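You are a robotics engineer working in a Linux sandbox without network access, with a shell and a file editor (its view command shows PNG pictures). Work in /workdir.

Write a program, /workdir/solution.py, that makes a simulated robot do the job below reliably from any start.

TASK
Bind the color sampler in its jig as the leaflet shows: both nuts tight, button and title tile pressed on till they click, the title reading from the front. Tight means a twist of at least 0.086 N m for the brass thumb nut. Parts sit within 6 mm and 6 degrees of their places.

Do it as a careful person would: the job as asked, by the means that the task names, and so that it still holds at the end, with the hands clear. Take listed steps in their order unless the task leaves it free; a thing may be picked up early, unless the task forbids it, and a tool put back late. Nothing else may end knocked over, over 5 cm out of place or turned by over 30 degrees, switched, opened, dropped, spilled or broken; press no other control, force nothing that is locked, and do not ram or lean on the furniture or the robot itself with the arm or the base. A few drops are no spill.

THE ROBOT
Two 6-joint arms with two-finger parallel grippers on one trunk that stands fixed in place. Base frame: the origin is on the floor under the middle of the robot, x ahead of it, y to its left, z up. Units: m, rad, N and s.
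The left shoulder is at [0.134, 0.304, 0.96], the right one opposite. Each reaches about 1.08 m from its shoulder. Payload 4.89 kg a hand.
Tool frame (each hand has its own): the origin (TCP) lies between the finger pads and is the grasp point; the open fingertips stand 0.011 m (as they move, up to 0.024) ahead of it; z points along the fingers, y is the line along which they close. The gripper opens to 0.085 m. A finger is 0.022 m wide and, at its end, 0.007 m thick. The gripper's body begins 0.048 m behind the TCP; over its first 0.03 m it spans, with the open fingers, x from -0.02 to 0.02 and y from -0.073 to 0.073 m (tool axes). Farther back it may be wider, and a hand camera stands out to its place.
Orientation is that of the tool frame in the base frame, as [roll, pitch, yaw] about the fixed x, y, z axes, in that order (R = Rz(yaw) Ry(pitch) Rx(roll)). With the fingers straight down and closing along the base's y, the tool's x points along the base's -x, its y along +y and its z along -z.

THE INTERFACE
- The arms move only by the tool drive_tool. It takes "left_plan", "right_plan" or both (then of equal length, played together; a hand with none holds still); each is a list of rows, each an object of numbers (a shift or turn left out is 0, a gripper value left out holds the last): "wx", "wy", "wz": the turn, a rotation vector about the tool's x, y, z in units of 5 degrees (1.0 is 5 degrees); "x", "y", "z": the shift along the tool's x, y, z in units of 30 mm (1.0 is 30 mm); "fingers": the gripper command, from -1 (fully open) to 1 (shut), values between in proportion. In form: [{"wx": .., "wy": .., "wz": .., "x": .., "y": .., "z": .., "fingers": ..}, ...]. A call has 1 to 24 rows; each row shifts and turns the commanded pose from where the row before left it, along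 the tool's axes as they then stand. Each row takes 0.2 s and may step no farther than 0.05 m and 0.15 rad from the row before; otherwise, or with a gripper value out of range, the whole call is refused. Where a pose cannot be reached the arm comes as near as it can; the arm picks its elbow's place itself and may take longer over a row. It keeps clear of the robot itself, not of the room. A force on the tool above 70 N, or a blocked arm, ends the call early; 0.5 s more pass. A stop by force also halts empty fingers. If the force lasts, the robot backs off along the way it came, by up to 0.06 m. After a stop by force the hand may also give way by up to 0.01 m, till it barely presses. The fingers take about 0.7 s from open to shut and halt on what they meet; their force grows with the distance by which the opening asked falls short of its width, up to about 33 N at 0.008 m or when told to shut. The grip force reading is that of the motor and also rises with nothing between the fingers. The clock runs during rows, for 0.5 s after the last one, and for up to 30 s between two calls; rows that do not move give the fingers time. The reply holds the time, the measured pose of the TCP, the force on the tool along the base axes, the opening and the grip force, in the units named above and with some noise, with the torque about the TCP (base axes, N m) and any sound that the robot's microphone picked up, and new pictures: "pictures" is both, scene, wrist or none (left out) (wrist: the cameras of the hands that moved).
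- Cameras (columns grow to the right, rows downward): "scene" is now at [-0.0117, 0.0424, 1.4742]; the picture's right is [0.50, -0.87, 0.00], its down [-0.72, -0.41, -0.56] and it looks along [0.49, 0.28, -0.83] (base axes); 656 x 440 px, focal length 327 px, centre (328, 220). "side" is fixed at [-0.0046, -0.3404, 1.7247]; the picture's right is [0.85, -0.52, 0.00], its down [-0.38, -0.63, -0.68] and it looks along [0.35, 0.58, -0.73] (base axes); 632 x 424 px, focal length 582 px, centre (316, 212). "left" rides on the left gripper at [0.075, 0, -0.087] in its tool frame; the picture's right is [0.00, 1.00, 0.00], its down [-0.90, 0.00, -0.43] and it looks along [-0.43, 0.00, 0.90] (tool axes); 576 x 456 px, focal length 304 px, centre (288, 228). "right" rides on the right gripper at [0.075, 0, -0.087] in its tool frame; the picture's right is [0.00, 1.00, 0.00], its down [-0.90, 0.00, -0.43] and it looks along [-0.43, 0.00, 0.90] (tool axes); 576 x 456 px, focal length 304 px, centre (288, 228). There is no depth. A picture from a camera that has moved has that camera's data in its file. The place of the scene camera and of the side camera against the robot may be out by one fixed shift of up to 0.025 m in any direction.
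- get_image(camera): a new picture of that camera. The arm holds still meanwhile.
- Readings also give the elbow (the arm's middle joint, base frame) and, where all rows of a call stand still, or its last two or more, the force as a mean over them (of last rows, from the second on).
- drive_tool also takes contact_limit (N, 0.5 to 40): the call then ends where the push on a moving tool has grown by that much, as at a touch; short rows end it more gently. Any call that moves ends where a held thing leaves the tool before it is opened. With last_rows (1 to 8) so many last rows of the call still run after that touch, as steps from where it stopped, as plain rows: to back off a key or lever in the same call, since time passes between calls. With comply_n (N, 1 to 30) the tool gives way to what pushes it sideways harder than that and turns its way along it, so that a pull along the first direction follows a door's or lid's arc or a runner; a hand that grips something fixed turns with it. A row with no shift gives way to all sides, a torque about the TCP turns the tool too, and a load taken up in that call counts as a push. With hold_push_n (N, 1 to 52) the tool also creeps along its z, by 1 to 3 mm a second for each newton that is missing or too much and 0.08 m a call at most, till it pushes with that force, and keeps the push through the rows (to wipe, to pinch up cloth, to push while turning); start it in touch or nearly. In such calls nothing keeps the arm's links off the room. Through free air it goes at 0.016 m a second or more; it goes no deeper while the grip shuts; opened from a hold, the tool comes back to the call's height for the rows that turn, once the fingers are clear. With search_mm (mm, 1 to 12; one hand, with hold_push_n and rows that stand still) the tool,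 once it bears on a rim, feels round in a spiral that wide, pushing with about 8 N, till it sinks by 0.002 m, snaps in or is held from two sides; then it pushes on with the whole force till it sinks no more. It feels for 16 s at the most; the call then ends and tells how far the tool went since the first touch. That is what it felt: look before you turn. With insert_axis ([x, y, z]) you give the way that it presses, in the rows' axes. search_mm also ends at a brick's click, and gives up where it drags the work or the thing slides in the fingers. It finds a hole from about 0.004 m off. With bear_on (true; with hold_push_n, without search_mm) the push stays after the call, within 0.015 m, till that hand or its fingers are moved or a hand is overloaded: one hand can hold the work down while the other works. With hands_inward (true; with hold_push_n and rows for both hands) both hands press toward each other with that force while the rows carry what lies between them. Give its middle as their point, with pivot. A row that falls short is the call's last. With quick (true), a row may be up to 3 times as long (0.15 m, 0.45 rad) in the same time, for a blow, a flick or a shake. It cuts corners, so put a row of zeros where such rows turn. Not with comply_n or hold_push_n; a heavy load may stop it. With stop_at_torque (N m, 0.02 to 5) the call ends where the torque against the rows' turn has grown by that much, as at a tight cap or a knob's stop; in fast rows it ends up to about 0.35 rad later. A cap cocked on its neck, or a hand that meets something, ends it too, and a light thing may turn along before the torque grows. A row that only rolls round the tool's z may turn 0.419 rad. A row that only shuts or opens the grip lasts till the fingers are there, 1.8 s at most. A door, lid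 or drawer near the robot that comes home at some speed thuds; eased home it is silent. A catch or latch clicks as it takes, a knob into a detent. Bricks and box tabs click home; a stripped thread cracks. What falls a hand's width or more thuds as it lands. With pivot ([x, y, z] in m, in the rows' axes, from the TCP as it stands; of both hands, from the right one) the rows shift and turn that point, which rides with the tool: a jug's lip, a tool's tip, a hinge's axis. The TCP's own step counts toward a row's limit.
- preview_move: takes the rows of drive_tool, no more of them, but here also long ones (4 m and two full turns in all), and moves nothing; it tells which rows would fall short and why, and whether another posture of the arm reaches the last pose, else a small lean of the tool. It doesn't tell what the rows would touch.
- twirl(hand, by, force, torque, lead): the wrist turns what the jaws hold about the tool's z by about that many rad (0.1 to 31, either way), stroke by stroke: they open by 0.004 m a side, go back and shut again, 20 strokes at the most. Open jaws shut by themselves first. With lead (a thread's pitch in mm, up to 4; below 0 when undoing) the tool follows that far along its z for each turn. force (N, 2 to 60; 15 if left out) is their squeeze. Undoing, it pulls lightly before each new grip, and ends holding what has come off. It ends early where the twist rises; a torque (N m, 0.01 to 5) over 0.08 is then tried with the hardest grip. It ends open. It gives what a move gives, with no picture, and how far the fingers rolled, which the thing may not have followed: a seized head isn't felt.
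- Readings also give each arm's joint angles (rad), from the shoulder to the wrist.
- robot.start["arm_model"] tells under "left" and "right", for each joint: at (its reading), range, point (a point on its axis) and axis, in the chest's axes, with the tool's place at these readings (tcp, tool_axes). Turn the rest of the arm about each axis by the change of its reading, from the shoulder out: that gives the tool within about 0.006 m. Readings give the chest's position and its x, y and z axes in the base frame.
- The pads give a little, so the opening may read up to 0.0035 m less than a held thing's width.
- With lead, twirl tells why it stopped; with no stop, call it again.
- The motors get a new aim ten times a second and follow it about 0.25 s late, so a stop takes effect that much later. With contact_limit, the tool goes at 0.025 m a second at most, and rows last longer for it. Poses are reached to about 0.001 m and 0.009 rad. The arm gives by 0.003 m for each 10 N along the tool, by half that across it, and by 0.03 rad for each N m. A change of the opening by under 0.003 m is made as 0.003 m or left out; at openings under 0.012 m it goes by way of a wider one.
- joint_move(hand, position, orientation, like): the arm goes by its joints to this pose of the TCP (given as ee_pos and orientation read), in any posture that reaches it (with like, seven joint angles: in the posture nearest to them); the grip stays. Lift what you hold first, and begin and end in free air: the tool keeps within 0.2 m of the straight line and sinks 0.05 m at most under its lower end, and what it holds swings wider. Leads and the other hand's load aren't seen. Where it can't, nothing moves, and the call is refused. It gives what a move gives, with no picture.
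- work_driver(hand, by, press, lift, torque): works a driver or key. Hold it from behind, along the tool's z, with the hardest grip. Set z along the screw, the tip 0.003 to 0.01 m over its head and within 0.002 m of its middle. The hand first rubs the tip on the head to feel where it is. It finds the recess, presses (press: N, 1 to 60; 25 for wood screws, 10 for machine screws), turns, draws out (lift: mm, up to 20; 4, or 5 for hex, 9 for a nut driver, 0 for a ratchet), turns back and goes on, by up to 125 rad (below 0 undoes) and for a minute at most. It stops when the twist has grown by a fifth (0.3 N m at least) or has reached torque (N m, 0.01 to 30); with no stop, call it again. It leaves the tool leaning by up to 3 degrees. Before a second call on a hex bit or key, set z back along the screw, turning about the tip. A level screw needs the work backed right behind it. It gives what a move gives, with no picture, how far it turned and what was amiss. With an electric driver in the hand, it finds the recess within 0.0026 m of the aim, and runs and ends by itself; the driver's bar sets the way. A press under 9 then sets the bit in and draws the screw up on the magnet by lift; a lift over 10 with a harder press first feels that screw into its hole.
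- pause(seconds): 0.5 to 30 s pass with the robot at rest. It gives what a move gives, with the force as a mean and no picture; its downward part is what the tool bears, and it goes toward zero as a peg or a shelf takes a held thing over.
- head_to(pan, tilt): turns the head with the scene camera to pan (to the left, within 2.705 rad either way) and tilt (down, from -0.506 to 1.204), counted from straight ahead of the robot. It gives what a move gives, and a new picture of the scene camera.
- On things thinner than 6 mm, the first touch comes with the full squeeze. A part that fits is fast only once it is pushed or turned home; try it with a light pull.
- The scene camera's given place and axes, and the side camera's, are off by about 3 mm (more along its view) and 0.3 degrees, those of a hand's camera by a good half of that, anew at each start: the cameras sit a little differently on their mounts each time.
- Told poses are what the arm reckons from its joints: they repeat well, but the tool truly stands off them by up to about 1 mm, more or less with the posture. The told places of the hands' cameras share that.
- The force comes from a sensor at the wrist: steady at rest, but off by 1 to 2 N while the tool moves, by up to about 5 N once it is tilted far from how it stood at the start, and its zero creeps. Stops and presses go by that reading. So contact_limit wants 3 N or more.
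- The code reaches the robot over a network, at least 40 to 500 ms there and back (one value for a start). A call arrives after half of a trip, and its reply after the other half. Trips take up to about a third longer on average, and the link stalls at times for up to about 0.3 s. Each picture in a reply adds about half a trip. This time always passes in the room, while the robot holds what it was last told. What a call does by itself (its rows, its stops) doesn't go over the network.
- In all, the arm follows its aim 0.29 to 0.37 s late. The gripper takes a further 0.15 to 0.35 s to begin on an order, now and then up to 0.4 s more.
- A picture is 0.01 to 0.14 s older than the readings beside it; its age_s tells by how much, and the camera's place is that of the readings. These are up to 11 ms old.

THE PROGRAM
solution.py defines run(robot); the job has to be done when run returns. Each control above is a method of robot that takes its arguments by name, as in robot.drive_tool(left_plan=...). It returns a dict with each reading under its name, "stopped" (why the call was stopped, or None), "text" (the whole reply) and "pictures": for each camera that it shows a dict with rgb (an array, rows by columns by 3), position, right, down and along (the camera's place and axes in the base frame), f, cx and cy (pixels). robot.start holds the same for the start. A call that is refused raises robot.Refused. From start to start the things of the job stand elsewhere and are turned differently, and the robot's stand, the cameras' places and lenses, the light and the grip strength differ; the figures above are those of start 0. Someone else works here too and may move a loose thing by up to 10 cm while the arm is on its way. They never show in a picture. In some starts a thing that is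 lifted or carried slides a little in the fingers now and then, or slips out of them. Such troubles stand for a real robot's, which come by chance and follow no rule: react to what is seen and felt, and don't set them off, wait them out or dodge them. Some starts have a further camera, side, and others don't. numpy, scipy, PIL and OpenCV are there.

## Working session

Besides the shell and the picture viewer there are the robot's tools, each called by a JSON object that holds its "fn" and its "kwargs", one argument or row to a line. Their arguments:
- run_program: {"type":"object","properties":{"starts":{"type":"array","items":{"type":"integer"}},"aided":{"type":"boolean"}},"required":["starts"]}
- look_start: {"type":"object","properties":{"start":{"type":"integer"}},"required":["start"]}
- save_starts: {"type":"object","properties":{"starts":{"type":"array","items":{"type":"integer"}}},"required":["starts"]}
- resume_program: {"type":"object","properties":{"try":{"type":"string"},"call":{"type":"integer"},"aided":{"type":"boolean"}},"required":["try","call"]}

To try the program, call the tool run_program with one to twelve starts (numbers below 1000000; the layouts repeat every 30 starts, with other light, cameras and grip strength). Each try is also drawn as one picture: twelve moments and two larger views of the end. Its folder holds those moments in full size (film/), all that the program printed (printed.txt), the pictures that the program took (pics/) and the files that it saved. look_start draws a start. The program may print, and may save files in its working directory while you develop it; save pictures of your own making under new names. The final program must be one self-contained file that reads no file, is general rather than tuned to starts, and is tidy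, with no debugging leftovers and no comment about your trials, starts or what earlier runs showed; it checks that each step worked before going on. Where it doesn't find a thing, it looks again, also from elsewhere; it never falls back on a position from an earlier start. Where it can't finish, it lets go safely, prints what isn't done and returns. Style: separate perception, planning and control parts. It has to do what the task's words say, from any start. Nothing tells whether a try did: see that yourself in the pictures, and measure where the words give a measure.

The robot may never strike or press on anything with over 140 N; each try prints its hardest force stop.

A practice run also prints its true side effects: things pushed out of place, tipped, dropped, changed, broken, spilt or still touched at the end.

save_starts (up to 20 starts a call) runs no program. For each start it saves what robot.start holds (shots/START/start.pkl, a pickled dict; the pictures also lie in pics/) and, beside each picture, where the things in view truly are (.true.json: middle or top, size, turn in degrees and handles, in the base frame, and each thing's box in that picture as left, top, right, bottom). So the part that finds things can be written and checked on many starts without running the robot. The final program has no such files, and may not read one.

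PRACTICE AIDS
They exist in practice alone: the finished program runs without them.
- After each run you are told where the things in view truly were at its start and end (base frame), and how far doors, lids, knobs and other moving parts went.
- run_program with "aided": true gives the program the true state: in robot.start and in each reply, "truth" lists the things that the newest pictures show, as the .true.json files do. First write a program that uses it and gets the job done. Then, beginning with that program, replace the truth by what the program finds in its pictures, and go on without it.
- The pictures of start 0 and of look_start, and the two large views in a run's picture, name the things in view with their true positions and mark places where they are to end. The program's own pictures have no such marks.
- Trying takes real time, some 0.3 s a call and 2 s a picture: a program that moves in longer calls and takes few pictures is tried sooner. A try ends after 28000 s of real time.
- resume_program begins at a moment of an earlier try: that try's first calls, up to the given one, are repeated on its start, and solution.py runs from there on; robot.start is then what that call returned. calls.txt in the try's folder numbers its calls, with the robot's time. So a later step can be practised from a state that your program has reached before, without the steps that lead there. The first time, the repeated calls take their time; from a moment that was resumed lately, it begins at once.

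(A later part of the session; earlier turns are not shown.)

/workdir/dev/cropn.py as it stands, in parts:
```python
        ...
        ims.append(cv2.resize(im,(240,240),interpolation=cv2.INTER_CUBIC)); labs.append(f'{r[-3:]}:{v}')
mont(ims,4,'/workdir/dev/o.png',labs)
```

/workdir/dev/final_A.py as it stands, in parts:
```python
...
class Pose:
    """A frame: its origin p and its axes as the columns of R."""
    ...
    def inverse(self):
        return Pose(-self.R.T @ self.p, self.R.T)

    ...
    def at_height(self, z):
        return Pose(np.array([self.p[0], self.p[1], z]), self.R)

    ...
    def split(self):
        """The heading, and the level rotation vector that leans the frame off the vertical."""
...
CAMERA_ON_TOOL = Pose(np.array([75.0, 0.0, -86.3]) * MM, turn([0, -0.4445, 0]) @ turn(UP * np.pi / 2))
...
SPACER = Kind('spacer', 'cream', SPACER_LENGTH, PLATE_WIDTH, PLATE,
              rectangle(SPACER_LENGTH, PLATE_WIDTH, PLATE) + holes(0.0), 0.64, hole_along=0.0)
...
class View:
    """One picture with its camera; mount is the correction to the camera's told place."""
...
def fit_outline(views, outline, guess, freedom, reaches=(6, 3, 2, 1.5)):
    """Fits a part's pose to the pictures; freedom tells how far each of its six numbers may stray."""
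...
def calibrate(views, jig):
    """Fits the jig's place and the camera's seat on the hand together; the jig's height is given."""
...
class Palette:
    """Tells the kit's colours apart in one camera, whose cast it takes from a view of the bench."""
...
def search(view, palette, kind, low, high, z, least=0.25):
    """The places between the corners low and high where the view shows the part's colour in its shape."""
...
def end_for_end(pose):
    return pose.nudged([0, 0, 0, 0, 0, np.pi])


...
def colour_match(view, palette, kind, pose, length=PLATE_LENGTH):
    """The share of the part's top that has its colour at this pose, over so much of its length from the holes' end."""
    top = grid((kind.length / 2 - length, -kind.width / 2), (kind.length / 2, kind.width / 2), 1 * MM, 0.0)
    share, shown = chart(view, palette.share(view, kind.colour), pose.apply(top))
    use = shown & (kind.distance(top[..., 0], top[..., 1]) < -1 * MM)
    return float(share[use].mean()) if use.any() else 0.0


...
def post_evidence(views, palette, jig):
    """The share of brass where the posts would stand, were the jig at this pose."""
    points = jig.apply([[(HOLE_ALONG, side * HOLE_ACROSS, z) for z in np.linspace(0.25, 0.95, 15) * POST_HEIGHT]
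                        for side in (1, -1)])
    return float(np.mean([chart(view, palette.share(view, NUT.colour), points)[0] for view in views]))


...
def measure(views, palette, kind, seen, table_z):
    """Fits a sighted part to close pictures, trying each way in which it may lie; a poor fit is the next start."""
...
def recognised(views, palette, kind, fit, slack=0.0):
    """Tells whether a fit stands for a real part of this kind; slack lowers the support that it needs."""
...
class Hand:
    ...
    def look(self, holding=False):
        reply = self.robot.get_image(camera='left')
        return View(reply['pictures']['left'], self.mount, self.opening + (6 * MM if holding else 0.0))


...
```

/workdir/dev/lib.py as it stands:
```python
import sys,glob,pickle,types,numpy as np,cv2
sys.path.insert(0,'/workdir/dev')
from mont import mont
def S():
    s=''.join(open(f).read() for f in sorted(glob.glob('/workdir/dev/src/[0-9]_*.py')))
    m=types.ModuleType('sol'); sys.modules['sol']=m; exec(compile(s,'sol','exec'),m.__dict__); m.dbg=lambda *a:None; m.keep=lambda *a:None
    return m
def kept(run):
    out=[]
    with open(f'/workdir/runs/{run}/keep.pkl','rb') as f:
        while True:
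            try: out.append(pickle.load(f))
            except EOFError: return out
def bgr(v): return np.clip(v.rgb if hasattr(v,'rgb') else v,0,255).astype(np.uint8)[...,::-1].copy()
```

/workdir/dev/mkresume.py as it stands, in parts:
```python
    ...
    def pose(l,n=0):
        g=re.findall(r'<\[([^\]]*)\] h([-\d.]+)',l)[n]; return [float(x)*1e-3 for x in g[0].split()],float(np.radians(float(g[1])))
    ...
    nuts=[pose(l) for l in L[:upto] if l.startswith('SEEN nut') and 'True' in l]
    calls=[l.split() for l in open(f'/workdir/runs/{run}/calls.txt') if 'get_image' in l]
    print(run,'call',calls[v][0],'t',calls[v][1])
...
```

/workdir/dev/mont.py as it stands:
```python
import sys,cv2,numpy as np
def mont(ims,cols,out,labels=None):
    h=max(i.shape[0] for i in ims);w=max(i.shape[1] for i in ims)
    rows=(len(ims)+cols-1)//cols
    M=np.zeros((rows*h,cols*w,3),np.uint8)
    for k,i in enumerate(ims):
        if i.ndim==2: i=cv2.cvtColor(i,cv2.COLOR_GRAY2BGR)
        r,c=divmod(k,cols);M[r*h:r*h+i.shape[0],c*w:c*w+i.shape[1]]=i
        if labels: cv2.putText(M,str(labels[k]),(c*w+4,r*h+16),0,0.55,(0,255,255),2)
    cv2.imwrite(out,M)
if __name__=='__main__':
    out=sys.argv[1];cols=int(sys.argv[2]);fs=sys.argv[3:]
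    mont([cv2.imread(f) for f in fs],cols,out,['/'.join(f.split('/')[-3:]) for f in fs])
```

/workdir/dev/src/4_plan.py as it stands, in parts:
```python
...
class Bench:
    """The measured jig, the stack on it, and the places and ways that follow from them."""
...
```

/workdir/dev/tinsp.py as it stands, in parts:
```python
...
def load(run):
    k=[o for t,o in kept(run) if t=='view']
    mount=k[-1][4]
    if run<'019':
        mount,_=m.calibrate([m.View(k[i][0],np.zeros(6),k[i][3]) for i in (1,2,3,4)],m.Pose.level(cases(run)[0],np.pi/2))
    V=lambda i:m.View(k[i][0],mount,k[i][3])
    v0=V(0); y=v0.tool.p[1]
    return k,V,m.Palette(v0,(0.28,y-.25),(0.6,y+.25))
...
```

{"fn": "run_program", "kwargs": {
  "starts": [155,156,167,160,162,164,178,157,166,177,170,151]
}}

```text
start 155: the program ran to its end; ended at 1354 s after 554 calls; force stops 0; side effects: none; picture: runs/033_start155/film.png
truly, at the start (base frame, m): blue painted leaf middle [0.429, 0.615, 0.757], turned -88.0 degrees; cream spacer strip middle [0.36, 0.425, 0.755], turned -90.0 degrees; green painted leaf middle [0.346, 0.029, 0.757], turned -91.0 degrees; cream spacer strip middle [0.356, 0.368, 0.755], turned -93.0 degrees; yellow painted leaf middle [0.322, 0.577, 0.756], turned -88.0 degrees; cream spacer strip middle [0.356, 0.312, 0.755], turned -93.0 degrees; orange painted leaf middle [0.438, 0.011, 0.757], turned -97.0 degrees; cream spacer strip middle [0.36, 0.257, 0.755], turned -100.0 degrees; red painted leaf middle [0.545, 0.6, 0.757], turned -90.0 degrees; cream spacer strip middle [0.357, 0.197, 0.755], turned -86.0 degrees; black front cover middle [0.545, 0.03, 0.758], turned -90.0 degrees; brass thumb nut middle [0.41, 0.472, 0.745], turned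 -108.0 degrees; brass thumb nut middle [0.482, 0.46, 0.745], turned -121.0 degrees; title tile middle [0.43, 0.14, 0.744], turned -55.0 degrees; teal button middle [0.563, 0.277, 0.745], turned -100.0 degrees; black sample album middle [0.535, -0.373, 1.088], turned -90.0 degrees
truly, at the end (base frame, m): blue painted leaf middle [0.491, 0.315, 0.756], turned -90.0 degrees; cream spacer strip middle [0.49, 0.382, 0.775], turned -90.0 degrees; green painted leaf middle [0.49, 0.315, 0.762], turned -90.0 degrees; cream spacer strip middle [0.491, 0.383, 0.769], turned -90.0 degrees; yellow painted leaf middle [0.491, 0.315, 0.768], turned -90.0 degrees; cream spacer strip middle [0.49, 0.383, 0.763], turned -90.0 degrees; orange painted leaf middle [0.491, 0.314, 0.774], turned -90.0 degrees; cream spacer strip middle [0.491, 0.383, 0.757], turned -90.0 degrees; red painted leaf middle [0.491, 0.315, 0.78], turned -90.0 degrees; cream spacer strip middle [0.49, 0.383, 0.781], turned -90.0 degrees; black front cover middle [0.49, 0.314, 0.787], turned -90.0 degrees; brass thumb nut middle [0.509, 0.383, 0.792], turned -150.0 degrees; brass thumb nut middle [0.471, 0.383, 0.792], turned -166.0 degrees; title tile middle [0.49, 0.315, 0.791], turned -90.0 degrees; teal button middle [0.491, 0.257, 0.792], turned -175.0 degrees; black sample album middle [0.535, -0.373, 1.088], turned -90.0 degrees
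The sampler is bound.

start 156: the program ran to its end; ended at 1490 s after 789 calls; force stops 0; side effects: none; picture: runs/033_start156/film.png
truly, at the start (base frame, m): blue painted leaf middle [0.465, 0.586, 0.757], turned -88.0 degrees; cream spacer strip middle [0.36, 0.425, 0.755], turned -90.0 degrees; green painted leaf middle [0.323, 0.043, 0.757], turned -91.0 degrees; cream spacer strip middle [0.356, 0.364, 0.755], turned -96.0 degrees; yellow painted leaf middle [0.362, 0.606, 0.757], turned -86.0 degrees; cream spacer strip middle [0.36, 0.315, 0.755], turned -90.0 degrees; orange painted leaf middle [0.45, 0.019, 0.757], turned -87.0 degrees; cream spacer strip middle [0.359, 0.247, 0.755], turned -86.0 degrees; red painted leaf middle [0.545, 0.6, 0.757], turned -90.0 degrees; cream spacer strip middle [0.363, 0.205, 0.755], turned -90.0 degrees; black front cover middle [0.545, 0.03, 0.758], turned -90.0 degrees; brass thumb nut middle [0.564, 0.366, 0.745], turned -57.0 degrees; brass thumb nut middle [0.491, 0.455, 0.745], turned -115.0 degrees; title tile middle [0.451, 0.156, 0.744], turned 133.0 degrees; teal button middle [0.522, 0.187, 0.745], turned -72.0 degrees; black sample album middle [0.535, -0.373, 1.088], turned -90.0 degrees
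truly, at the end (base frame, m): blue painted leaf middle [0.49, 0.315, 0.756], turned -90.0 degrees; cream spacer strip middle [0.49, 0.383, 0.769], turned -90.0 degrees; green painted leaf middle [0.49, 0.315, 0.762], turned -90.0 degrees; cream spacer strip middle [0.356, 0.364, 0.755], turned -96.0 degrees; yellow painted leaf middle [0.489, 0.315, 0.768], turned -90.0 degrees; cream spacer strip middle [0.49, 0.383, 0.757], turned -90.0 degrees; orange painted leaf middle [0.49, 0.315, 0.774], turned -90.0 degrees; cream spacer strip middle [0.49, 0.383, 0.763], turned -90.0 degrees; red painted leaf middle [0.49, 0.315, 0.78], turned -90.0 degrees; cream spacer strip middle [0.49, 0.383, 0.775], turned -90.0 degrees; black front cover middle [0.545, 0.03, 0.758], turned -90.0 degrees; brass thumb nut middle [0.564, 0.366, 0.745], turned -57.0 degrees; brass thumb nut middle [0.491, 0.455, 0.745], turned -115.0 degrees; title tile middle [0.448, 0.159, 0.744], turned 133.0 degrees; teal button middle [0.522, 0.187, 0.745], turned -72.0 degrees; black sample album middle [0.535, -0.373, 1.088], turned -90.0 degrees
Trying to stack the spacer: the spacer is no longer where it was.
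Trying to stack the spacer: no spacer was found.
Trying to stack the spacer: the fingers missed the spacer.
Trying to stack the spacer: no spacer was found.
Trying to stack the spacer: the spacer is no longer where it was.
Trying to stack the spacer: the fingers missed the spacer.
Trying to stack the spacer: the fingers missed the spacer.
Trying to stack the spacer: no spacer was found.
Not done: stack the spacer; stack the front cover; screw on the first nut; screw on the second nut; make sure of the first nut; press on the button; press on the title tile

start 167: the program ran to its end; ended at 1625 s after 628 calls; force stops 0; side effects: none; picture: runs/033_start167/film.png
truly, at the start (base frame, m): blue painted leaf middle [0.463, 0.553, 0.757], turned -90.0 degrees; cream spacer strip middle [0.355, 0.376, 0.755], turned -94.0 degrees; green painted leaf middle [0.323, 0.0, 0.756], turned -90.0 degrees; cream spacer strip middle [0.361, 0.314, 0.755], turned -101.0 degrees; yellow painted leaf middle [0.337, 0.563, 0.757], turned -79.0 degrees; cream spacer strip middle [0.36, 0.265, 0.755], turned -90.0 degrees; orange painted leaf middle [0.444, -0.031, 0.757], turned -103.0 degrees; cream spacer strip middle [0.356, 0.203, 0.755], turned -90.0 degrees; red painted leaf middle [0.559, 0.56, 0.757], turned -89.0 degrees; cream spacer strip middle [0.36, 0.155, 0.755], turned -90.0 degrees; black front cover middle [0.545, -0.02, 0.758], turned -90.0 degrees; brass thumb nut middle [0.411, 0.445, 0.745], turned -146.0 degrees; brass thumb nut middle [0.565, 0.372, 0.745], turned -86.0 degrees; title tile middle [0.441, 0.123, 0.744], turned -90.0 degrees; teal button middle [0.547, 0.102, 0.745], turned -101.0 degrees; black sample album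 middle [0.535, -0.423, 1.088], turned -90.0 degrees
truly, at the end (base frame, m): blue painted leaf middle [0.49, 0.264, 0.756], turned -91.0 degrees; cream spacer strip middle [0.491, 0.332, 0.781], turned -90.0 degrees; green painted leaf middle [0.49, 0.264, 0.762], turned -90.0 degrees; cream spacer strip middle [0.491, 0.332, 0.757], turned -91.0 degrees; yellow painted leaf middle [0.49, 0.264, 0.768], turned -90.0 degrees; cream spacer strip middle [0.491, 0.332, 0.769], turned -90.0 degrees; orange painted leaf middle [0.49, 0.264, 0.774], turned -90.0 degrees; cream spacer strip middle [0.49, 0.332, 0.763], turned -90.0 degrees; red painted leaf middle [0.49, 0.264, 0.78], turned -90.0 degrees; cream spacer strip middle [0.49, 0.332, 0.775], turned -90.0 degrees; black front cover middle [0.489, 0.264, 0.788], turned -91.0 degrees; brass thumb nut middle [0.471, 0.333, 0.793], turned 53.0 degrees; brass thumb nut middle [0.509, 0.333, 0.793], turned -2.0 degrees; title tile middle [0.489, 0.264, 0.791], turned -91.0 degrees; teal button middle [0.488, 0.206, 0.792], turned -102.0 degrees; black sample album middle [0.535, -0.423, 1.088], turned -90.0 degrees
Trying to screw on the first nut: the nut is not down on the cover.
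Trying to screw on the second nut: the nut is not down on the cover.
The sampler is bound.

start 160: the program ran to its end; ended at 1534 s after 640 calls; force stops 0; side effects: none; picture: runs/033_start160/film.png
truly, at the start (base frame, m): blue painted leaf middle [0.477, 0.602, 0.757], turned -83.0 degrees; cream spacer strip middle [0.359, 0.434, 0.755], turned -93.0 degrees; green painted leaf middle [0.332, 0.012, 0.757], turned -84.0 degrees; cream spacer strip middle [0.358, 0.367, 0.755], turned -89.0 degrees; yellow painted leaf middle [0.352, 0.603, 0.757], turned -85.0 degrees; cream spacer strip middle [0.362, 0.326, 0.755], turned -87.0 degrees; orange painted leaf middle [0.434, 0.013, 0.757], turned -91.0 degrees; cream spacer strip middle [0.367, 0.251, 0.755], turned -92.0 degrees; red painted leaf middle [0.602, 0.63, 0.754], turned -72.0 degrees; cream spacer strip middle [0.36, 0.205, 0.755], turned -90.0 degrees; black front cover middle [0.545, 0.03, 0.758], turned -90.0 degrees; brass thumb nut middle [0.389, 0.474, 0.745], turned -109.0 degrees; brass thumb nut middle [0.419, 0.433, 0.745], turned -85.0 degrees; title tile middle [0.407, 0.144, 0.744], turned -60.0 degrees; teal button middle [0.473, 0.145, 0.745], turned -84.0 degrees; green sample album middle [0.539, -0.329, 1.122], turned -90.0 degrees
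truly, at the end (base frame, m): blue painted leaf middle [0.489, 0.315, 0.756], turned -91.0 degrees; cream spacer strip middle [0.49, 0.382, 0.781], turned -90.0 degrees; green painted leaf middle [0.49, 0.314, 0.762], turned -90.0 degrees; cream spacer strip middle [0.49, 0.383, 0.763], turned -90.0 degrees; yellow painted leaf middle [0.49, 0.315, 0.768], turned -90.0 degrees; cream spacer strip middle [0.49, 0.382, 0.769], turned -90.0 degrees; orange painted leaf middle [0.49, 0.315, 0.774], turned -90.0 degrees; cream spacer strip middle [0.49, 0.382, 0.757], turned -90.0 degrees; red painted leaf middle [0.489, 0.315, 0.78], turned -90.0 degrees; cream spacer strip middle [0.49, 0.383, 0.775], turned -90.0 degrees; black front cover middle [0.489, 0.314, 0.787], turned -90.0 degrees; brass thumb nut middle [0.509, 0.383, 0.792], turned -94.0 degrees; brass thumb nut middle [0.471, 0.383, 0.792], turned -154.0 degrees; title tile middle [0.489, 0.314, 0.791], turned -91.0 degrees; teal button middle [0.489, 0.256, 0.792], turned -84.0 degrees; green sample album middle [0.539, -0.329, 1.122], turned -90.0 degrees
Trying to stack the red leaf: the fingers missed the red leaf.
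Trying to screw on the second nut: the nut is no longer where it was.
The sampler is bound.

start 162: the program ran to its end; ended at 1704 s after 730 calls; force stops 0; side effects: none; picture: runs/033_start162/film.png
truly, at the start (base frame, m): blue painted leaf middle [0.504, 0.6, 0.757], turned -83.0 degrees; cream spacer strip middle [0.358, 0.425, 0.755], turned -86.0 degrees; green painted leaf middle [0.344, 0.017, 0.757], turned -92.0 degrees; cream spacer strip middle [0.359, 0.372, 0.755], turned -88.0 degrees; yellow painted leaf middle [0.345, 0.618, 0.757], turned -101.0 degrees; cream spacer strip middle [0.356, 0.31, 0.755], turned -85.0 degrees; orange painted leaf middle [0.439, 0.012, 0.757], turned -91.0 degrees; cream spacer strip middle [0.359, 0.253, 0.755], turned -82.0 degrees; red painted leaf middle [0.6, 0.614, 0.753], turned -96.0 degrees; cream spacer strip middle [0.365, 0.204, 0.755], turned -93.0 degrees; black front cover middle [0.545, 0.03, 0.758], turned -90.0 degrees; brass thumb nut middle [0.42, 0.514, 0.745], turned -169.0 degrees; brass thumb nut middle [0.529, 0.459, 0.745], turned -72.0 degrees; title tile middle [0.442, 0.136, 0.744], turned -85.0 degrees; teal button middle [0.496, 0.185, 0.745], turned -60.0 degrees; black sample album middle [0.535, -0.373, 1.088], turned -90.0 degrees
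truly, at the end (base frame, m): blue painted leaf middle [0.49, 0.314, 0.756], turned -90.0 degrees; cream spacer strip middle [0.491, 0.382, 0.775], turned -90.0 degrees; green painted leaf middle [0.49, 0.314, 0.762], turned -90.0 degrees; cream spacer strip middle [0.491, 0.382, 0.763], turned -90.0 degrees; yellow painted leaf middle [0.49, 0.314, 0.768], turned -90.0 degrees; cream spacer strip middle [0.49, 0.382, 0.757], turned -90.0 degrees; orange painted leaf middle [0.49, 0.314, 0.774], turned -90.0 degrees; cream spacer strip middle [0.491, 0.382, 0.769], turned -90.0 degrees; red painted leaf middle [0.491, 0.314, 0.78], turned -89.0 degrees; cream spacer strip middle [0.49, 0.383, 0.781], turned -89.0 degrees; black front cover middle [0.49, 0.314, 0.787], turned -90.0 degrees; brass thumb nut middle [0.509, 0.383, 0.792], turned 154.0 degrees; brass thumb nut middle [0.471, 0.383, 0.792], turned -115.0 degrees; title tile middle [0.49, 0.314, 0.791], turned -90.0 degrees; teal button middle [0.49, 0.256, 0.792], turned -60.0 degrees; black sample album middle [0.535, -0.373, 1.088], turned -90.0 degrees
Trying to stack the red leaf: the arm fell short (stopped in row 4 (left hand): the arm was blocked; the commanded pose is now the measured one).
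Trying to stack the spacer: the spacer is not down on the stack.
Trying to stack the spacer: the spacer is not down on the stack.
Trying to stack the spacer: the spacer is not down on the stack.
Trying to stack the spacer: the spacer is not down on the stack.
Trying to stack the spacer: the spacer is not down on the stack.
Trying to stack the spacer: the spacer is not down on the stack.
Trying to stack the spacer: the spacer is not down on the stack.
The sampler is bound.

start 164: the program ran to its end; ended at 1521 s after 669 calls; force stops 0; side effects: none; picture: runs/033_start164/film.png
truly, at the start (base frame, m): blue painted leaf middle [0.46, 0.603, 0.757], turned -85.0 degrees; cream spacer strip middle [0.356, 0.427, 0.755], turned -85.0 degrees; green painted leaf middle [0.358, 0.035, 0.757], turned -85.0 degrees; cream spacer strip middle [0.362, 0.377, 0.755], turned -90.0 degrees; yellow painted leaf middle [0.363, 0.606, 0.757], turned -88.0 degrees; cream spacer strip middle [0.356, 0.313, 0.755], turned -86.0 degrees; orange painted leaf middle [0.449, 0.019, 0.757], turned -88.0 degrees; cream spacer strip middle [0.356, 0.257, 0.755], turned -88.0 degrees; red painted leaf middle [0.587, 0.623, 0.757], turned -81.0 degrees; cream spacer strip middle [0.364, 0.197, 0.755], turned -96.0 degrees; black front cover middle [0.545, 0.03, 0.758], turned -90.0 degrees; brass thumb nut middle [0.454, 0.457, 0.745], turned 20.0 degrees; brass thumb nut middle [0.56, 0.333, 0.745], turned -97.0 degrees; title tile middle [0.431, 0.156, 0.744], turned -103.0 degrees; teal button middle [0.575, 0.176, 0.745], turned -93.0 degrees; black sample album middle [0.527, -0.253, 1.083], turned -90.0 degrees
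truly, at the end (base frame, m): blue painted leaf middle [0.49, 0.315, 0.756], turned -90.0 degrees; cream spacer strip middle [0.49, 0.383, 0.781], turned -90.0 degrees; green painted leaf middle [0.49, 0.315, 0.762], turned -90.0 degrees; cream spacer strip middle [0.49, 0.383, 0.763], turned -90.0 degrees; yellow painted leaf middle [0.49, 0.315, 0.768], turned -90.0 degrees; cream spacer strip middle [0.491, 0.383, 0.757], turned -90.0 degrees; orange painted leaf middle [0.49, 0.315, 0.774], turned -90.0 degrees; cream spacer strip middle [0.49, 0.383, 0.769], turned -90.0 degrees; red painted leaf middle [0.49, 0.315, 0.78], turned -90.0 degrees; cream spacer strip middle [0.49, 0.383, 0.775], turned -90.0 degrees; black front cover middle [0.489, 0.315, 0.787], turned -90.0 degrees; brass thumb nut middle [0.509, 0.383, 0.792], turned -13.0 degrees; brass thumb nut middle [0.471, 0.383, 0.792], turned 156.0 degrees; title tile middle [0.489, 0.315, 0.791], turned -90.0 degrees; teal button middle [0.489, 0.257, 0.792], turned -162.0 degrees; black sample album middle [0.527, -0.253, 1.083], turned -90.0 degrees
Trying to stack the blue leaf: the blue leaf slipped out of the fingers.
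Trying to stack the red leaf: the red leaf slipped out of the fingers.
Trying to press on the button: the button slipped out of the fingers.
The sampler is bound.

start 178: the program ran to its end; ended at 1463 s after 618 calls; force stops 0; side effects: none; picture: runs/033_start178/film.png
truly, at the start (base frame, m): blue painted leaf middle [0.468, 0.605, 0.757], turned -93.0 degrees; cream spacer strip middle [0.356, 0.439, 0.755], turned -84.0 degrees; green painted leaf middle [0.349, 0.026, 0.757], turned -87.0 degrees; cream spacer strip middle [0.363, 0.376, 0.755], turned -95.0 degrees; yellow painted leaf middle [0.337, 0.599, 0.757], turned -97.0 degrees; cream spacer strip middle [0.354, 0.305, 0.755], turned -91.0 degrees; orange painted leaf middle [0.442, 0.029, 0.757], turned -97.0 degrees; cream spacer strip middle [0.354, 0.258, 0.755], turned -94.0 degrees; red painted leaf middle [0.593, 0.623, 0.755], turned -83.0 degrees; cream spacer strip middle [0.355, 0.194, 0.755], turned -84.0 degrees; black front cover middle [0.545, 0.03, 0.758], turned -90.0 degrees; brass thumb nut middle [0.439, 0.493, 0.745], turned -118.0 degrees; brass thumb nut middle [0.577, 0.397, 0.745], turned 63.0 degrees; title tile middle [0.452, 0.173, 0.744], turned 32.0 degrees; teal button middle [0.541, 0.176, 0.745], turned -111.0 degrees; black sample album middle [0.535, -0.373, 1.088], turned -90.0 degrees
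truly, at the end (base frame, m): blue painted leaf middle [0.49, 0.315, 0.756], turned -90.0 degrees; cream spacer strip middle [0.49, 0.382, 0.775], turned -90.0 degrees; green painted leaf middle [0.49, 0.315, 0.762], turned -90.0 degrees; cream spacer strip middle [0.49, 0.383, 0.757], turned -90.0 degrees; yellow painted leaf middle [0.491, 0.315, 0.768], turned -90.0 degrees; cream spacer strip middle [0.49, 0.383, 0.763], turned -90.0 degrees; orange painted leaf middle [0.49, 0.315, 0.774], turned -90.0 degrees; cream spacer strip middle [0.491, 0.383, 0.769], turned -90.0 degrees; red painted leaf middle [0.49, 0.315, 0.78], turned -90.0 degrees; cream spacer strip middle [0.49, 0.383, 0.781], turned -90.0 degrees; black front cover middle [0.49, 0.315, 0.787], turned -90.0 degrees; brass thumb nut middle [0.471, 0.383, 0.792], turned -141.0 degrees; brass thumb nut middle [0.509, 0.383, 0.792], turned -37.0 degrees; title tile middle [0.49, 0.315, 0.791], turned -90.0 degrees; teal button middle [0.49, 0.257, 0.792], turned -111.0 degrees; black sample album middle [0.535, -0.373, 1.088], turned -90.0 degrees
Trying to stack the red leaf: the arm fell short (stopped in row 4 (left hand): the arm was blocked; the commanded pose is now the measured one).
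Trying to screw on the second nut: the nut slipped out of the fingers.
The sampler is bound.

start 157: the program ran to its end; ended at 1340 s after 538 calls; force stops 0; side effects: none; picture: runs/033_start157/film.png
truly, at the start (base frame, m): blue painted leaf middle [0.483, 0.608, 0.757], turned -84.0 degrees; cream spacer strip middle [0.36, 0.425, 0.755], turned -90.0 degrees; green painted leaf middle [0.362, 0.015, 0.757], turned -78.0 degrees; cream spacer strip middle [0.36, 0.37, 0.755], turned -90.0 degrees; yellow painted leaf middle [0.341, 0.584, 0.757], turned -94.0 degrees; cream spacer strip middle [0.354, 0.323, 0.755], turned -87.0 degrees; orange painted leaf middle [0.465, 0.018, 0.757], turned -87.0 degrees; cream spacer strip middle [0.355, 0.257, 0.755], turned -89.0 degrees; red painted leaf middle [0.625, 0.589, 0.743], turned -96.0 degrees; cream spacer strip middle [0.36, 0.205, 0.755], turned -90.0 degrees; black front cover middle [0.545, 0.03, 0.758], turned -90.0 degrees; brass thumb nut middle [0.422, 0.484, 0.745], turned -17.0 degrees; brass thumb nut middle [0.548, 0.373, 0.745], turned -116.0 degrees; title tile middle [0.456, 0.163, 0.744], turned 1.0 degrees; teal button middle [0.529, 0.186, 0.745], turned -113.0 degrees; green sample album middle [0.539, -0.329, 1.122], turned -90.0 degrees
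truly, at the end (base frame, m): blue painted leaf middle [0.49, 0.314, 0.756], turned -90.0 degrees; cream spacer strip middle [0.49, 0.383, 0.781], turned -90.0 degrees; green painted leaf middle [0.49, 0.314, 0.762], turned -90.0 degrees; cream spacer strip middle [0.49, 0.382, 0.757], turned -90.0 degrees; yellow painted leaf middle [0.49, 0.315, 0.768], turned -90.0 degrees; cream spacer strip middle [0.49, 0.382, 0.763], turned -90.0 degrees; orange painted leaf middle [0.49, 0.314, 0.774], turned -90.0 degrees; cream spacer strip middle [0.49, 0.383, 0.769], turned -90.0 degrees; red painted leaf middle [0.491, 0.314, 0.78], turned -90.0 degrees; cream spacer strip middle [0.49, 0.382, 0.775], turned -91.0 degrees; black front cover middle [0.491, 0.314, 0.787], turned -90.0 degrees; brass thumb nut middle [0.509, 0.383, 0.792], turned -43.0 degrees; brass thumb nut middle [0.471, 0.383, 0.792], turned 139.0 degrees; title tile middle [0.491, 0.314, 0.791], turned -90.0 degrees; teal button middle [0.491, 0.256, 0.792], turned -113.0 degrees; green sample album middle [0.539, -0.329, 1.122], turned -90.0 degrees
The sampler is bound.

start 166: the program ran to its end; ended at 1358 s after 535 calls; force stops 0; side effects: none; picture: runs/033_start166/film.png
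truly, at the start (base frame, m): blue painted leaf middle [0.462, 0.602, 0.757], turned -87.0 degrees; cream spacer strip middle [0.364, 0.431, 0.755], turned -93.0 degrees; green painted leaf middle [0.347, 0.033, 0.757], turned -105.0 degrees; cream spacer strip middle [0.355, 0.388, 0.755], turned -89.0 degrees; yellow painted leaf middle [0.352, 0.586, 0.757], turned -94.0 degrees; cream spacer strip middle [0.357, 0.316, 0.755], turned -93.0 degrees; orange painted leaf middle [0.459, 0.038, 0.757], turned -93.0 degrees; cream spacer strip middle [0.36, 0.249, 0.755], turned -95.0 degrees; red painted leaf middle [0.643, 0.615, 0.743], turned -97.0 degrees; cream spacer strip middle [0.36, 0.205, 0.755], turned -90.0 degrees; black front cover middle [0.545, 0.03, 0.758], turned -90.0 degrees; brass thumb nut middle [0.531, 0.51, 0.745], turned 121.0 degrees; brass thumb nut middle [0.576, 0.506, 0.745], turned -73.0 degrees; title tile middle [0.437, 0.152, 0.744], turned -69.0 degrees; teal button middle [0.577, 0.145, 0.745], turned -14.0 degrees; green sample album middle [0.539, -0.329, 1.122], turned -90.0 degrees
truly, at the end (base frame, m): blue painted leaf middle [0.49, 0.315, 0.756], turned -90.0 degrees; cream spacer strip middle [0.491, 0.383, 0.781], turned -90.0 degrees; green painted leaf middle [0.49, 0.315, 0.762], turned -90.0 degrees; cream spacer strip middle [0.49, 0.383, 0.763], turned -90.0 degrees; yellow painted leaf middle [0.491, 0.314, 0.768], turned -90.0 degrees; cream spacer strip middle [0.491, 0.383, 0.769], turned -90.0 degrees; orange painted leaf middle [0.49, 0.315, 0.774], turned -90.0 degrees; cream spacer strip middle [0.491, 0.383, 0.757], turned -90.0 degrees; red painted leaf middle [0.491, 0.314, 0.78], turned -90.0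 degrees; cream spacer strip middle [0.49, 0.383, 0.775], turned -90.0 degrees; black front cover middle [0.491, 0.315, 0.787], turned -90.0 degrees; brass thumb nut middle [0.471, 0.383, 0.792], turned 85.0 degrees; brass thumb nut middle [0.509, 0.383, 0.792], turned 175.0 degrees; title tile middle [0.491, 0.315, 0.791], turned -90.0 degrees; teal button middle [0.491, 0.257, 0.792], turned -104.0 degrees; green sample album middle [0.539, -0.329, 1.122], turned -90.0 degrees
The sampler is bound.

start 177: the program ran to its end; ended at 1447 s after 544 calls; force stops 0; side effects: none; picture: runs/033_start177/film.png
truly, at the start (base frame, m): blue painted leaf middle [0.447, 0.552, 0.757], turned -92.0 degrees; cream spacer strip middle [0.36, 0.375, 0.755], turned -90.0 degrees; green painted leaf middle [0.363, 0.0, 0.757], turned -93.0 degrees; cream spacer strip middle [0.364, 0.325, 0.755], turned -87.0 degrees; yellow painted leaf middle [0.363, 0.542, 0.757], turned -93.0 degrees; cream spacer strip middle [0.357, 0.262, 0.755], turned -86.0 degrees; orange painted leaf middle [0.453, -0.04, 0.757], turned -93.0 degrees; cream spacer strip middle [0.36, 0.21, 0.755], turned -90.0 degrees; red painted leaf middle [0.64, 0.557, 0.743], turned -105.0 degrees; cream spacer strip middle [0.36, 0.155, 0.755], turned -90.0 degrees; black front cover middle [0.545, -0.02, 0.758], turned -90.0 degrees; brass thumb nut middle [0.421, 0.416, 0.745], turned -179.0 degrees; brass thumb nut middle [0.563, 0.385, 0.745], turned -53.0 degrees; title tile middle [0.446, 0.127, 0.744], turned -71.0 degrees; teal button middle [0.517, 0.113, 0.745], turned -56.0 degrees; black sample album middle [0.535, -0.423, 1.088], turned -90.0 degrees
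truly, at the end (base frame, m): blue painted leaf middle [0.49, 0.264, 0.756], turned -90.0 degrees; cream spacer strip middle [0.49, 0.332, 0.781], turned -90.0 degrees; green painted leaf middle [0.49, 0.264, 0.762], turned -90.0 degrees; cream spacer strip middle [0.49, 0.332, 0.763], turned -90.0 degrees; yellow painted leaf middle [0.49, 0.264, 0.768], turned -90.0 degrees; cream spacer strip middle [0.491, 0.332, 0.769], turned -90.0 degrees; orange painted leaf middle [0.49, 0.264, 0.774], turned -90.0 degrees; cream spacer strip middle [0.49, 0.332, 0.757], turned -90.0 degrees; red painted leaf middle [0.49, 0.264, 0.78], turned -90.0 degrees; cream spacer strip middle [0.491, 0.332, 0.775], turned -90.0 degrees; black front cover middle [0.49, 0.264, 0.787], turned -90.0 degrees; brass thumb nut middle [0.471, 0.333, 0.792], turned 137.0 degrees; brass thumb nut middle [0.509, 0.333, 0.792], turned -143.0 degrees; title tile middle [0.49, 0.264, 0.791], turned -90.0 degrees; teal button middle [0.49, 0.206, 0.792], turned -56.0 degrees; black sample album middle [0.535, -0.423, 1.088], turned -90.0 degrees
The sampler is bound.

start 170: the program ran to its end; ended at 1385 s after 538 calls; force stops 0; side effects: none; picture: runs/033_start170/film.png
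truly, at the start (base frame, m): blue painted leaf middle [0.451, 0.627, 0.757], turned -88.0 degrees; cream spacer strip middle [0.36, 0.475, 0.755], turned -90.0 degrees; green painted leaf middle [0.354, 0.086, 0.757], turned -84.0 degrees; cream spacer strip middle [0.36, 0.42, 0.755], turned -90.0 degrees; yellow painted leaf middle [0.355, 0.633, 0.757], turned -83.0 degrees; cream spacer strip middle [0.366, 0.371, 0.755], turned -94.0 degrees; orange painted leaf middle [0.45, 0.08, 0.757], turned -92.0 degrees; cream spacer strip middle [0.355, 0.317, 0.755], turned -91.0 degrees; red painted leaf middle [0.545, 0.65, 0.757], turned -90.0 degrees; cream spacer strip middle [0.364, 0.244, 0.755], turned -81.0 degrees; black front cover middle [0.545, 0.08, 0.758], turned -90.0 degrees; brass thumb nut middle [0.307, 0.452, 0.745], turned -91.0 degrees; brass thumb nut middle [0.464, 0.499, 0.745], turned -106.0 degrees; title tile middle [0.447, 0.208, 0.744], turned -103.0 degrees; teal button middle [0.536, 0.217, 0.745], turned -57.0 degrees; black sample album middle [0.535, -0.323, 1.088], turned -90.0 degrees
truly, at the end (base frame, m): blue painted leaf middle [0.49, 0.364, 0.756], turned -90.0 degrees; cream spacer strip middle [0.49, 0.432, 0.775], turned -90.0 degrees; green painted leaf middle [0.49, 0.364, 0.762], turned -90.0 degrees; cream spacer strip middle [0.491, 0.433, 0.763], turned -90.0 degrees; yellow painted leaf middle [0.49, 0.364, 0.768], turned -90.0 degrees; cream spacer strip middle [0.491, 0.433, 0.757], turned -90.0 degrees; orange painted leaf middle [0.49, 0.364, 0.774], turned -90.0 degrees; cream spacer strip middle [0.49, 0.432, 0.769], turned -90.0 degrees; red painted leaf middle [0.49, 0.364, 0.78], turned -90.0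 degrees; cream spacer strip middle [0.49, 0.433, 0.781], turned -90.0 degrees; black front cover middle [0.49, 0.364, 0.787], turned -90.0 degrees; brass thumb nut middle [0.509, 0.433, 0.792], turned -71.0 degrees; brass thumb nut middle [0.471, 0.433, 0.792], turned -160.0 degrees; title tile middle [0.49, 0.364, 0.791], turned -90.0 degrees; teal button middle [0.489, 0.306, 0.792], turned -57.0 degrees; black sample album middle [0.535, -0.323, 1.088], turned -90.0 degrees
The sampler is bound.

start 151: the program ran to its end; ended at 1385 s after 552 calls; force stops 0; side effects: none; picture: runs/033_start151/film.png
truly, at the start (base frame, m): blue painted leaf middle [0.458, 0.6, 0.757], turned -93.0 degrees; cream spacer strip middle [0.361, 0.438, 0.755], turned -86.0 degrees; green painted leaf middle [0.351, 0.039, 0.757], turned -94.0 degrees; cream spacer strip middle [0.361, 0.36, 0.755], turned -91.0 degrees; yellow painted leaf middle [0.356, 0.593, 0.757], turned -94.0 degrees; cream spacer strip middle [0.359, 0.316, 0.755], turned -88.0 degrees; orange painted leaf middle [0.451, 0.033, 0.757], turned -96.0 degrees; cream spacer strip middle [0.358, 0.26, 0.755], turned -94.0 degrees; red painted leaf middle [0.545, 0.6, 0.757], turned -90.0 degrees; cream spacer strip middle [0.357, 0.194, 0.755], turned -89.0 degrees; black front cover middle [0.545, 0.03, 0.758], turned -90.0 degrees; brass thumb nut middle [0.505, 0.433, 0.745], turned -86.0 degrees; brass thumb nut middle [0.422, 0.415, 0.745], turned -63.0 degrees; title tile middle [0.43, 0.156, 0.744], turned -84.0 degrees; teal button middle [0.424, 0.229, 0.745], turned -123.0 degrees; black sample album middle [0.535, -0.373, 1.088], turned -90.0 degrees
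truly, at the end (base frame, m): blue painted leaf middle [0.49, 0.315, 0.756], turned -90.0 degrees; cream spacer strip middle [0.49, 0.383, 0.775], turned -90.0 degrees; green painted leaf middle [0.49, 0.315, 0.762], turned -90.0 degrees; cream spacer strip middle [0.49, 0.383, 0.763], turned -90.0 degrees; yellow painted leaf middle [0.491, 0.315, 0.768], turned -90.0 degrees; cream spacer strip middle [0.49, 0.383, 0.757], turned -90.0 degrees; orange painted leaf middle [0.49, 0.315, 0.774], turned -90.0 degrees; cream spacer strip middle [0.49, 0.383, 0.769], turned -90.0 degrees; red painted leaf middle [0.49, 0.315, 0.78], turned -90.0 degrees; cream spacer strip middle [0.49, 0.383, 0.781], turned -89.0 degrees; black front cover middle [0.49, 0.315, 0.787], turned -90.0 degrees; brass thumb nut middle [0.509, 0.383, 0.792], turned -133.0 degrees; brass thumb nut middle [0.471, 0.383, 0.792], turned -178.0 degrees; title tile middle [0.49, 0.315, 0.791], turned -90.0 degrees; teal button middle [0.491, 0.257, 0.792], turned 152.0 degrees; black sample album middle [0.535, -0.373, 1.088], turned -90.0 degrees
The sampler is bound.
```

```bash
cd /workdir; ls runs/033_start156 runs/033_start156/pics | head -16; ls runs/033_start156/pics | wc -l; cat runs/033_start156/pics/$(ls runs/033_start156/pics | grep json | sed -n 20p) | head -c 600; echo; head -3 runs/033_start156/printed.txt
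```

```text
runs/033_start156:
calls.txt
film
film.png
pics
printed.txt
solution.py

runs/033_start156/pics:
000_left.json
000_left.png
000_right.json
000_right.png
000_scene.json
000_scene.png
000_side.json
544
{"position": [0.4494, 0.3903, 0.9226], "right": [1.0, -0.0011, -0.0053], "down": [0.0013, -0.9012, 0.4334], "along": [-0.0052, -0.4334, -0.9012], "f": 303.5, "cx": 288.0, "cy": 228.0, "age_s": 0.037}
Trying to stack the spacer: the spacer is no longer where it was.
Trying to stack the spacer: no spacer was found.
Trying to stack the spacer: the fingers missed the spacer.
```

View /workdir/runs/033_start156/film.png

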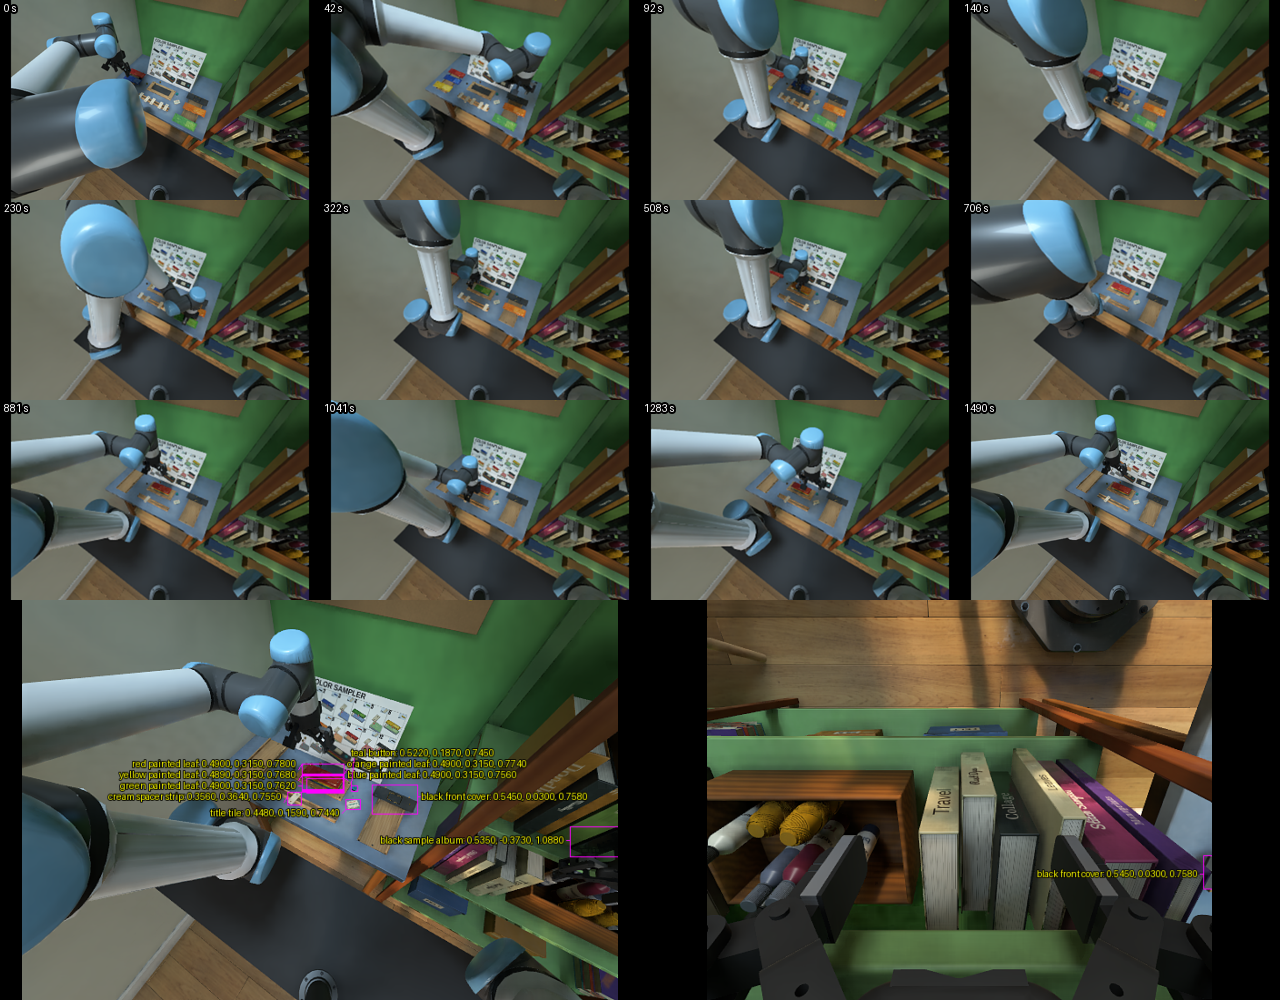

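```bash
cd /workdir/dev && cat > pl.py <<'EOF'
import sys,json,glob; sys.path.insert(0,'/workdir/dev')
from lib import *
m=S()
class Run:
    def __init__(s,run):
        s.files=sorted(f for f in glob.glob(f'/workdir/runs/{run}/pics/*_left.json') if '/000_' not in f)
        s.files.sort(key=lambda f:int(f.split('/')[-1].split('_')[0]))
        s.meta=[json.load(open(f)) for f in s.files]; s.mount=np.zeros(6)
        s.t=[float(l.split()[1]) for l in open(f'/workdir/runs/{run}/calls.txt') if 'get_image' in l]
        v0=s.V(0); y=v0.tool.p[1]; s.pal=m.Palette(v0,(0.28,y-.25),(0.6,y+.25))
        j=m.search(v0,s.pal,m.JIG,(0.3,y-.25),(0.65,y+.25),m.TABLE_Z+.008,0.55)[0].pose.at_height(.7525)
        views=[s.V(i) for i in range(1,6)]
        s.mount,fit=m.calibrate(views,j)
        s.jig=max(fit.pose,m.end_for_end(fit.pose),key=lambda p:m.post_evidence(views,s.pal,p)); s.bench=m.Bench(s.jig)
    def V(s,i,opening=0.085):
        p=dict(s.meta[i]); p['rgb']=cv2.imread(s.files[i].replace('.json','.png'))[...,::-1]
        return m.View(p,s.mount,opening)
    def tool(s,i):
        p=s.meta[i]; R=m.Rotation.from_matrix(np.column_stack([p['right'],p['down'],p['along']])).as_matrix()
        return m.Pose(np.array(p['position']),R)@m.CAMERA_ON_TOOL.inverse()
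    def show(s,idx,cols=3):
        mont([bgr(s.V(i)) for i in idx],cols,'/workdir/dev/o.png',[str(i) for i in idx])
EOF
python3 - <<'EOF'
from pl import *
r=Run('033_start156'); print(r.jig,len(r.meta),len(r.t))
for i in range(len(r.meta)):
    if 640<r.t[i]<800: print(i,r.t[i],(r.tool(i).p*1e3).round().astype(int).tolist(),round(np.degrees(r.tool(i).heading)),end=' | ')
EOF
```

```text
<[488.87 314.99 752.5 ] h89.93 lean[0. 0.]> 268 268
89 641.3 [397, 374, 836] 174 | 90 643.4 [338, 380, 836] 174 | 91 648.3 [349, 304, 837] 84 | 92 650.4 [355, 363, 836] 84 | 93 654.1 [402, 120, 836] 42 | 94 656.4 [447, 161, 837] 42 | 95 666.1 [380, 635, 1000] 180 | 96 668.6 [377, 445, 999] 180 | 97 671.5 [378, 185, 999] 180 | 98 674.0 [378, -5, 999] 180 | 99 683.9 [350, 304, 837] 84 | 100 686.0 [355, 363, 837] 84 | 101 689.6 [398, 126, 836] 42 | 102 691.9 [444, 166, 837] 42 | 103 699.1 [419, 315, 1000] 180 | 104 702.0 [417, 55, 999] 180 | 105 707.8 [419, 575, 1001] 180 | 106 716.3 [348, 304, 836] 84 | 107 718.6 [357, 363, 836] 84 | 108 722.4 [397, 124, 837] 42 | 109 724.5 [443, 165, 837] 42 | 110 728.5 [401, 103, 836] 42 | 111 730.7 [446, 143, 837] 42 | 112 741.6 [429, 148, 777] 42 | 113 747.4 [490, 323, 837] 90 | 114 749.3 [490, 383, 837] 90 | 115 751.2 [488, 323, 836] 90 | 116 753.3 [489, 383, 837] 90 | 117 761.7 [380, 635, 999] 179 | 118 764.2 [378, 445, 1000] 180 | 119 767.1 [378, 184, 999] 180 | 120 769.6 [377, -4, 1000] 180 | 121 781.0 [349, 304, 836] 84 | 122 783.3 [355, 363, 836] 84 | 123 787.2 [397, 126, 837] 42 | 124 789.3 [445, 166, 836] 42 | 125 793.2 [399, 103, 837] 41 | 126 795.3 [445, 142, 836] 41 | 
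```

```bash
cd /workdir/dev && python3 - <<'EOF'
from pl import *
r=Run('033_start156'); 
for a,b,p in ((91,92,(.356,.364,.7565)),(99,100,(.356,.364,.7565)),(110,111,(.446,.15,.7565))):
    views=[r.V(a),r.V(b)]; p=np.array(p)
    s=m.search(views[0],r.pal,m.SPACER,p-.035,p+.035,p[2],0.15)
    f=m.measure(views,r.pal,m.SPACER,s[0].pose,r.bench.table_z)
    print(a,s[0].pose,round(s[0].score,2),f,m.recognised(views,r.pal,m.SPACER,f),m.colour_match(views[0],r.pal,m.SPACER,f.pose),[m.fit_outline([v],m.SPACER.outline,f.pose,[1e-9]*6,(1.5,)).support for v in views])
r.show([91,92,110,111],2)
EOF
```

```text
91 <[353.33 362.67 756.5 ] h84.00 lean[0. 0.]> 0.28 Fit(pose=<[354.76 363.45 757.63] h84.57 lean[ 2.08 -1.19]>, support=0.9508060692271219, count=187) False 0.284712553024292 [0.9459459459459459, 0.9605263157894737]
99 <[353.33 362.67 756.5 ] h84.00 lean[0. 0.]> 0.33 Fit(pose=<[354.71 363.61 757.73] h84.73 lean[ 1.91 -1.7 ]>, support=0.9527910685805422, count=186) False 0.33941030502319336 [0.9636363636363636, 0.9473684210526315]
110 <[446.   152.67 756.5 ] h24.00 lean[0. 0.]> 0.38 Fit(pose=<[431.83 150.95 737.79] h41.25 lean[ 56.58 -60.66]>, support=0.6899543378995433, count=123) True 0.7666005492210388 [0.684931506849315, 0.72]
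```

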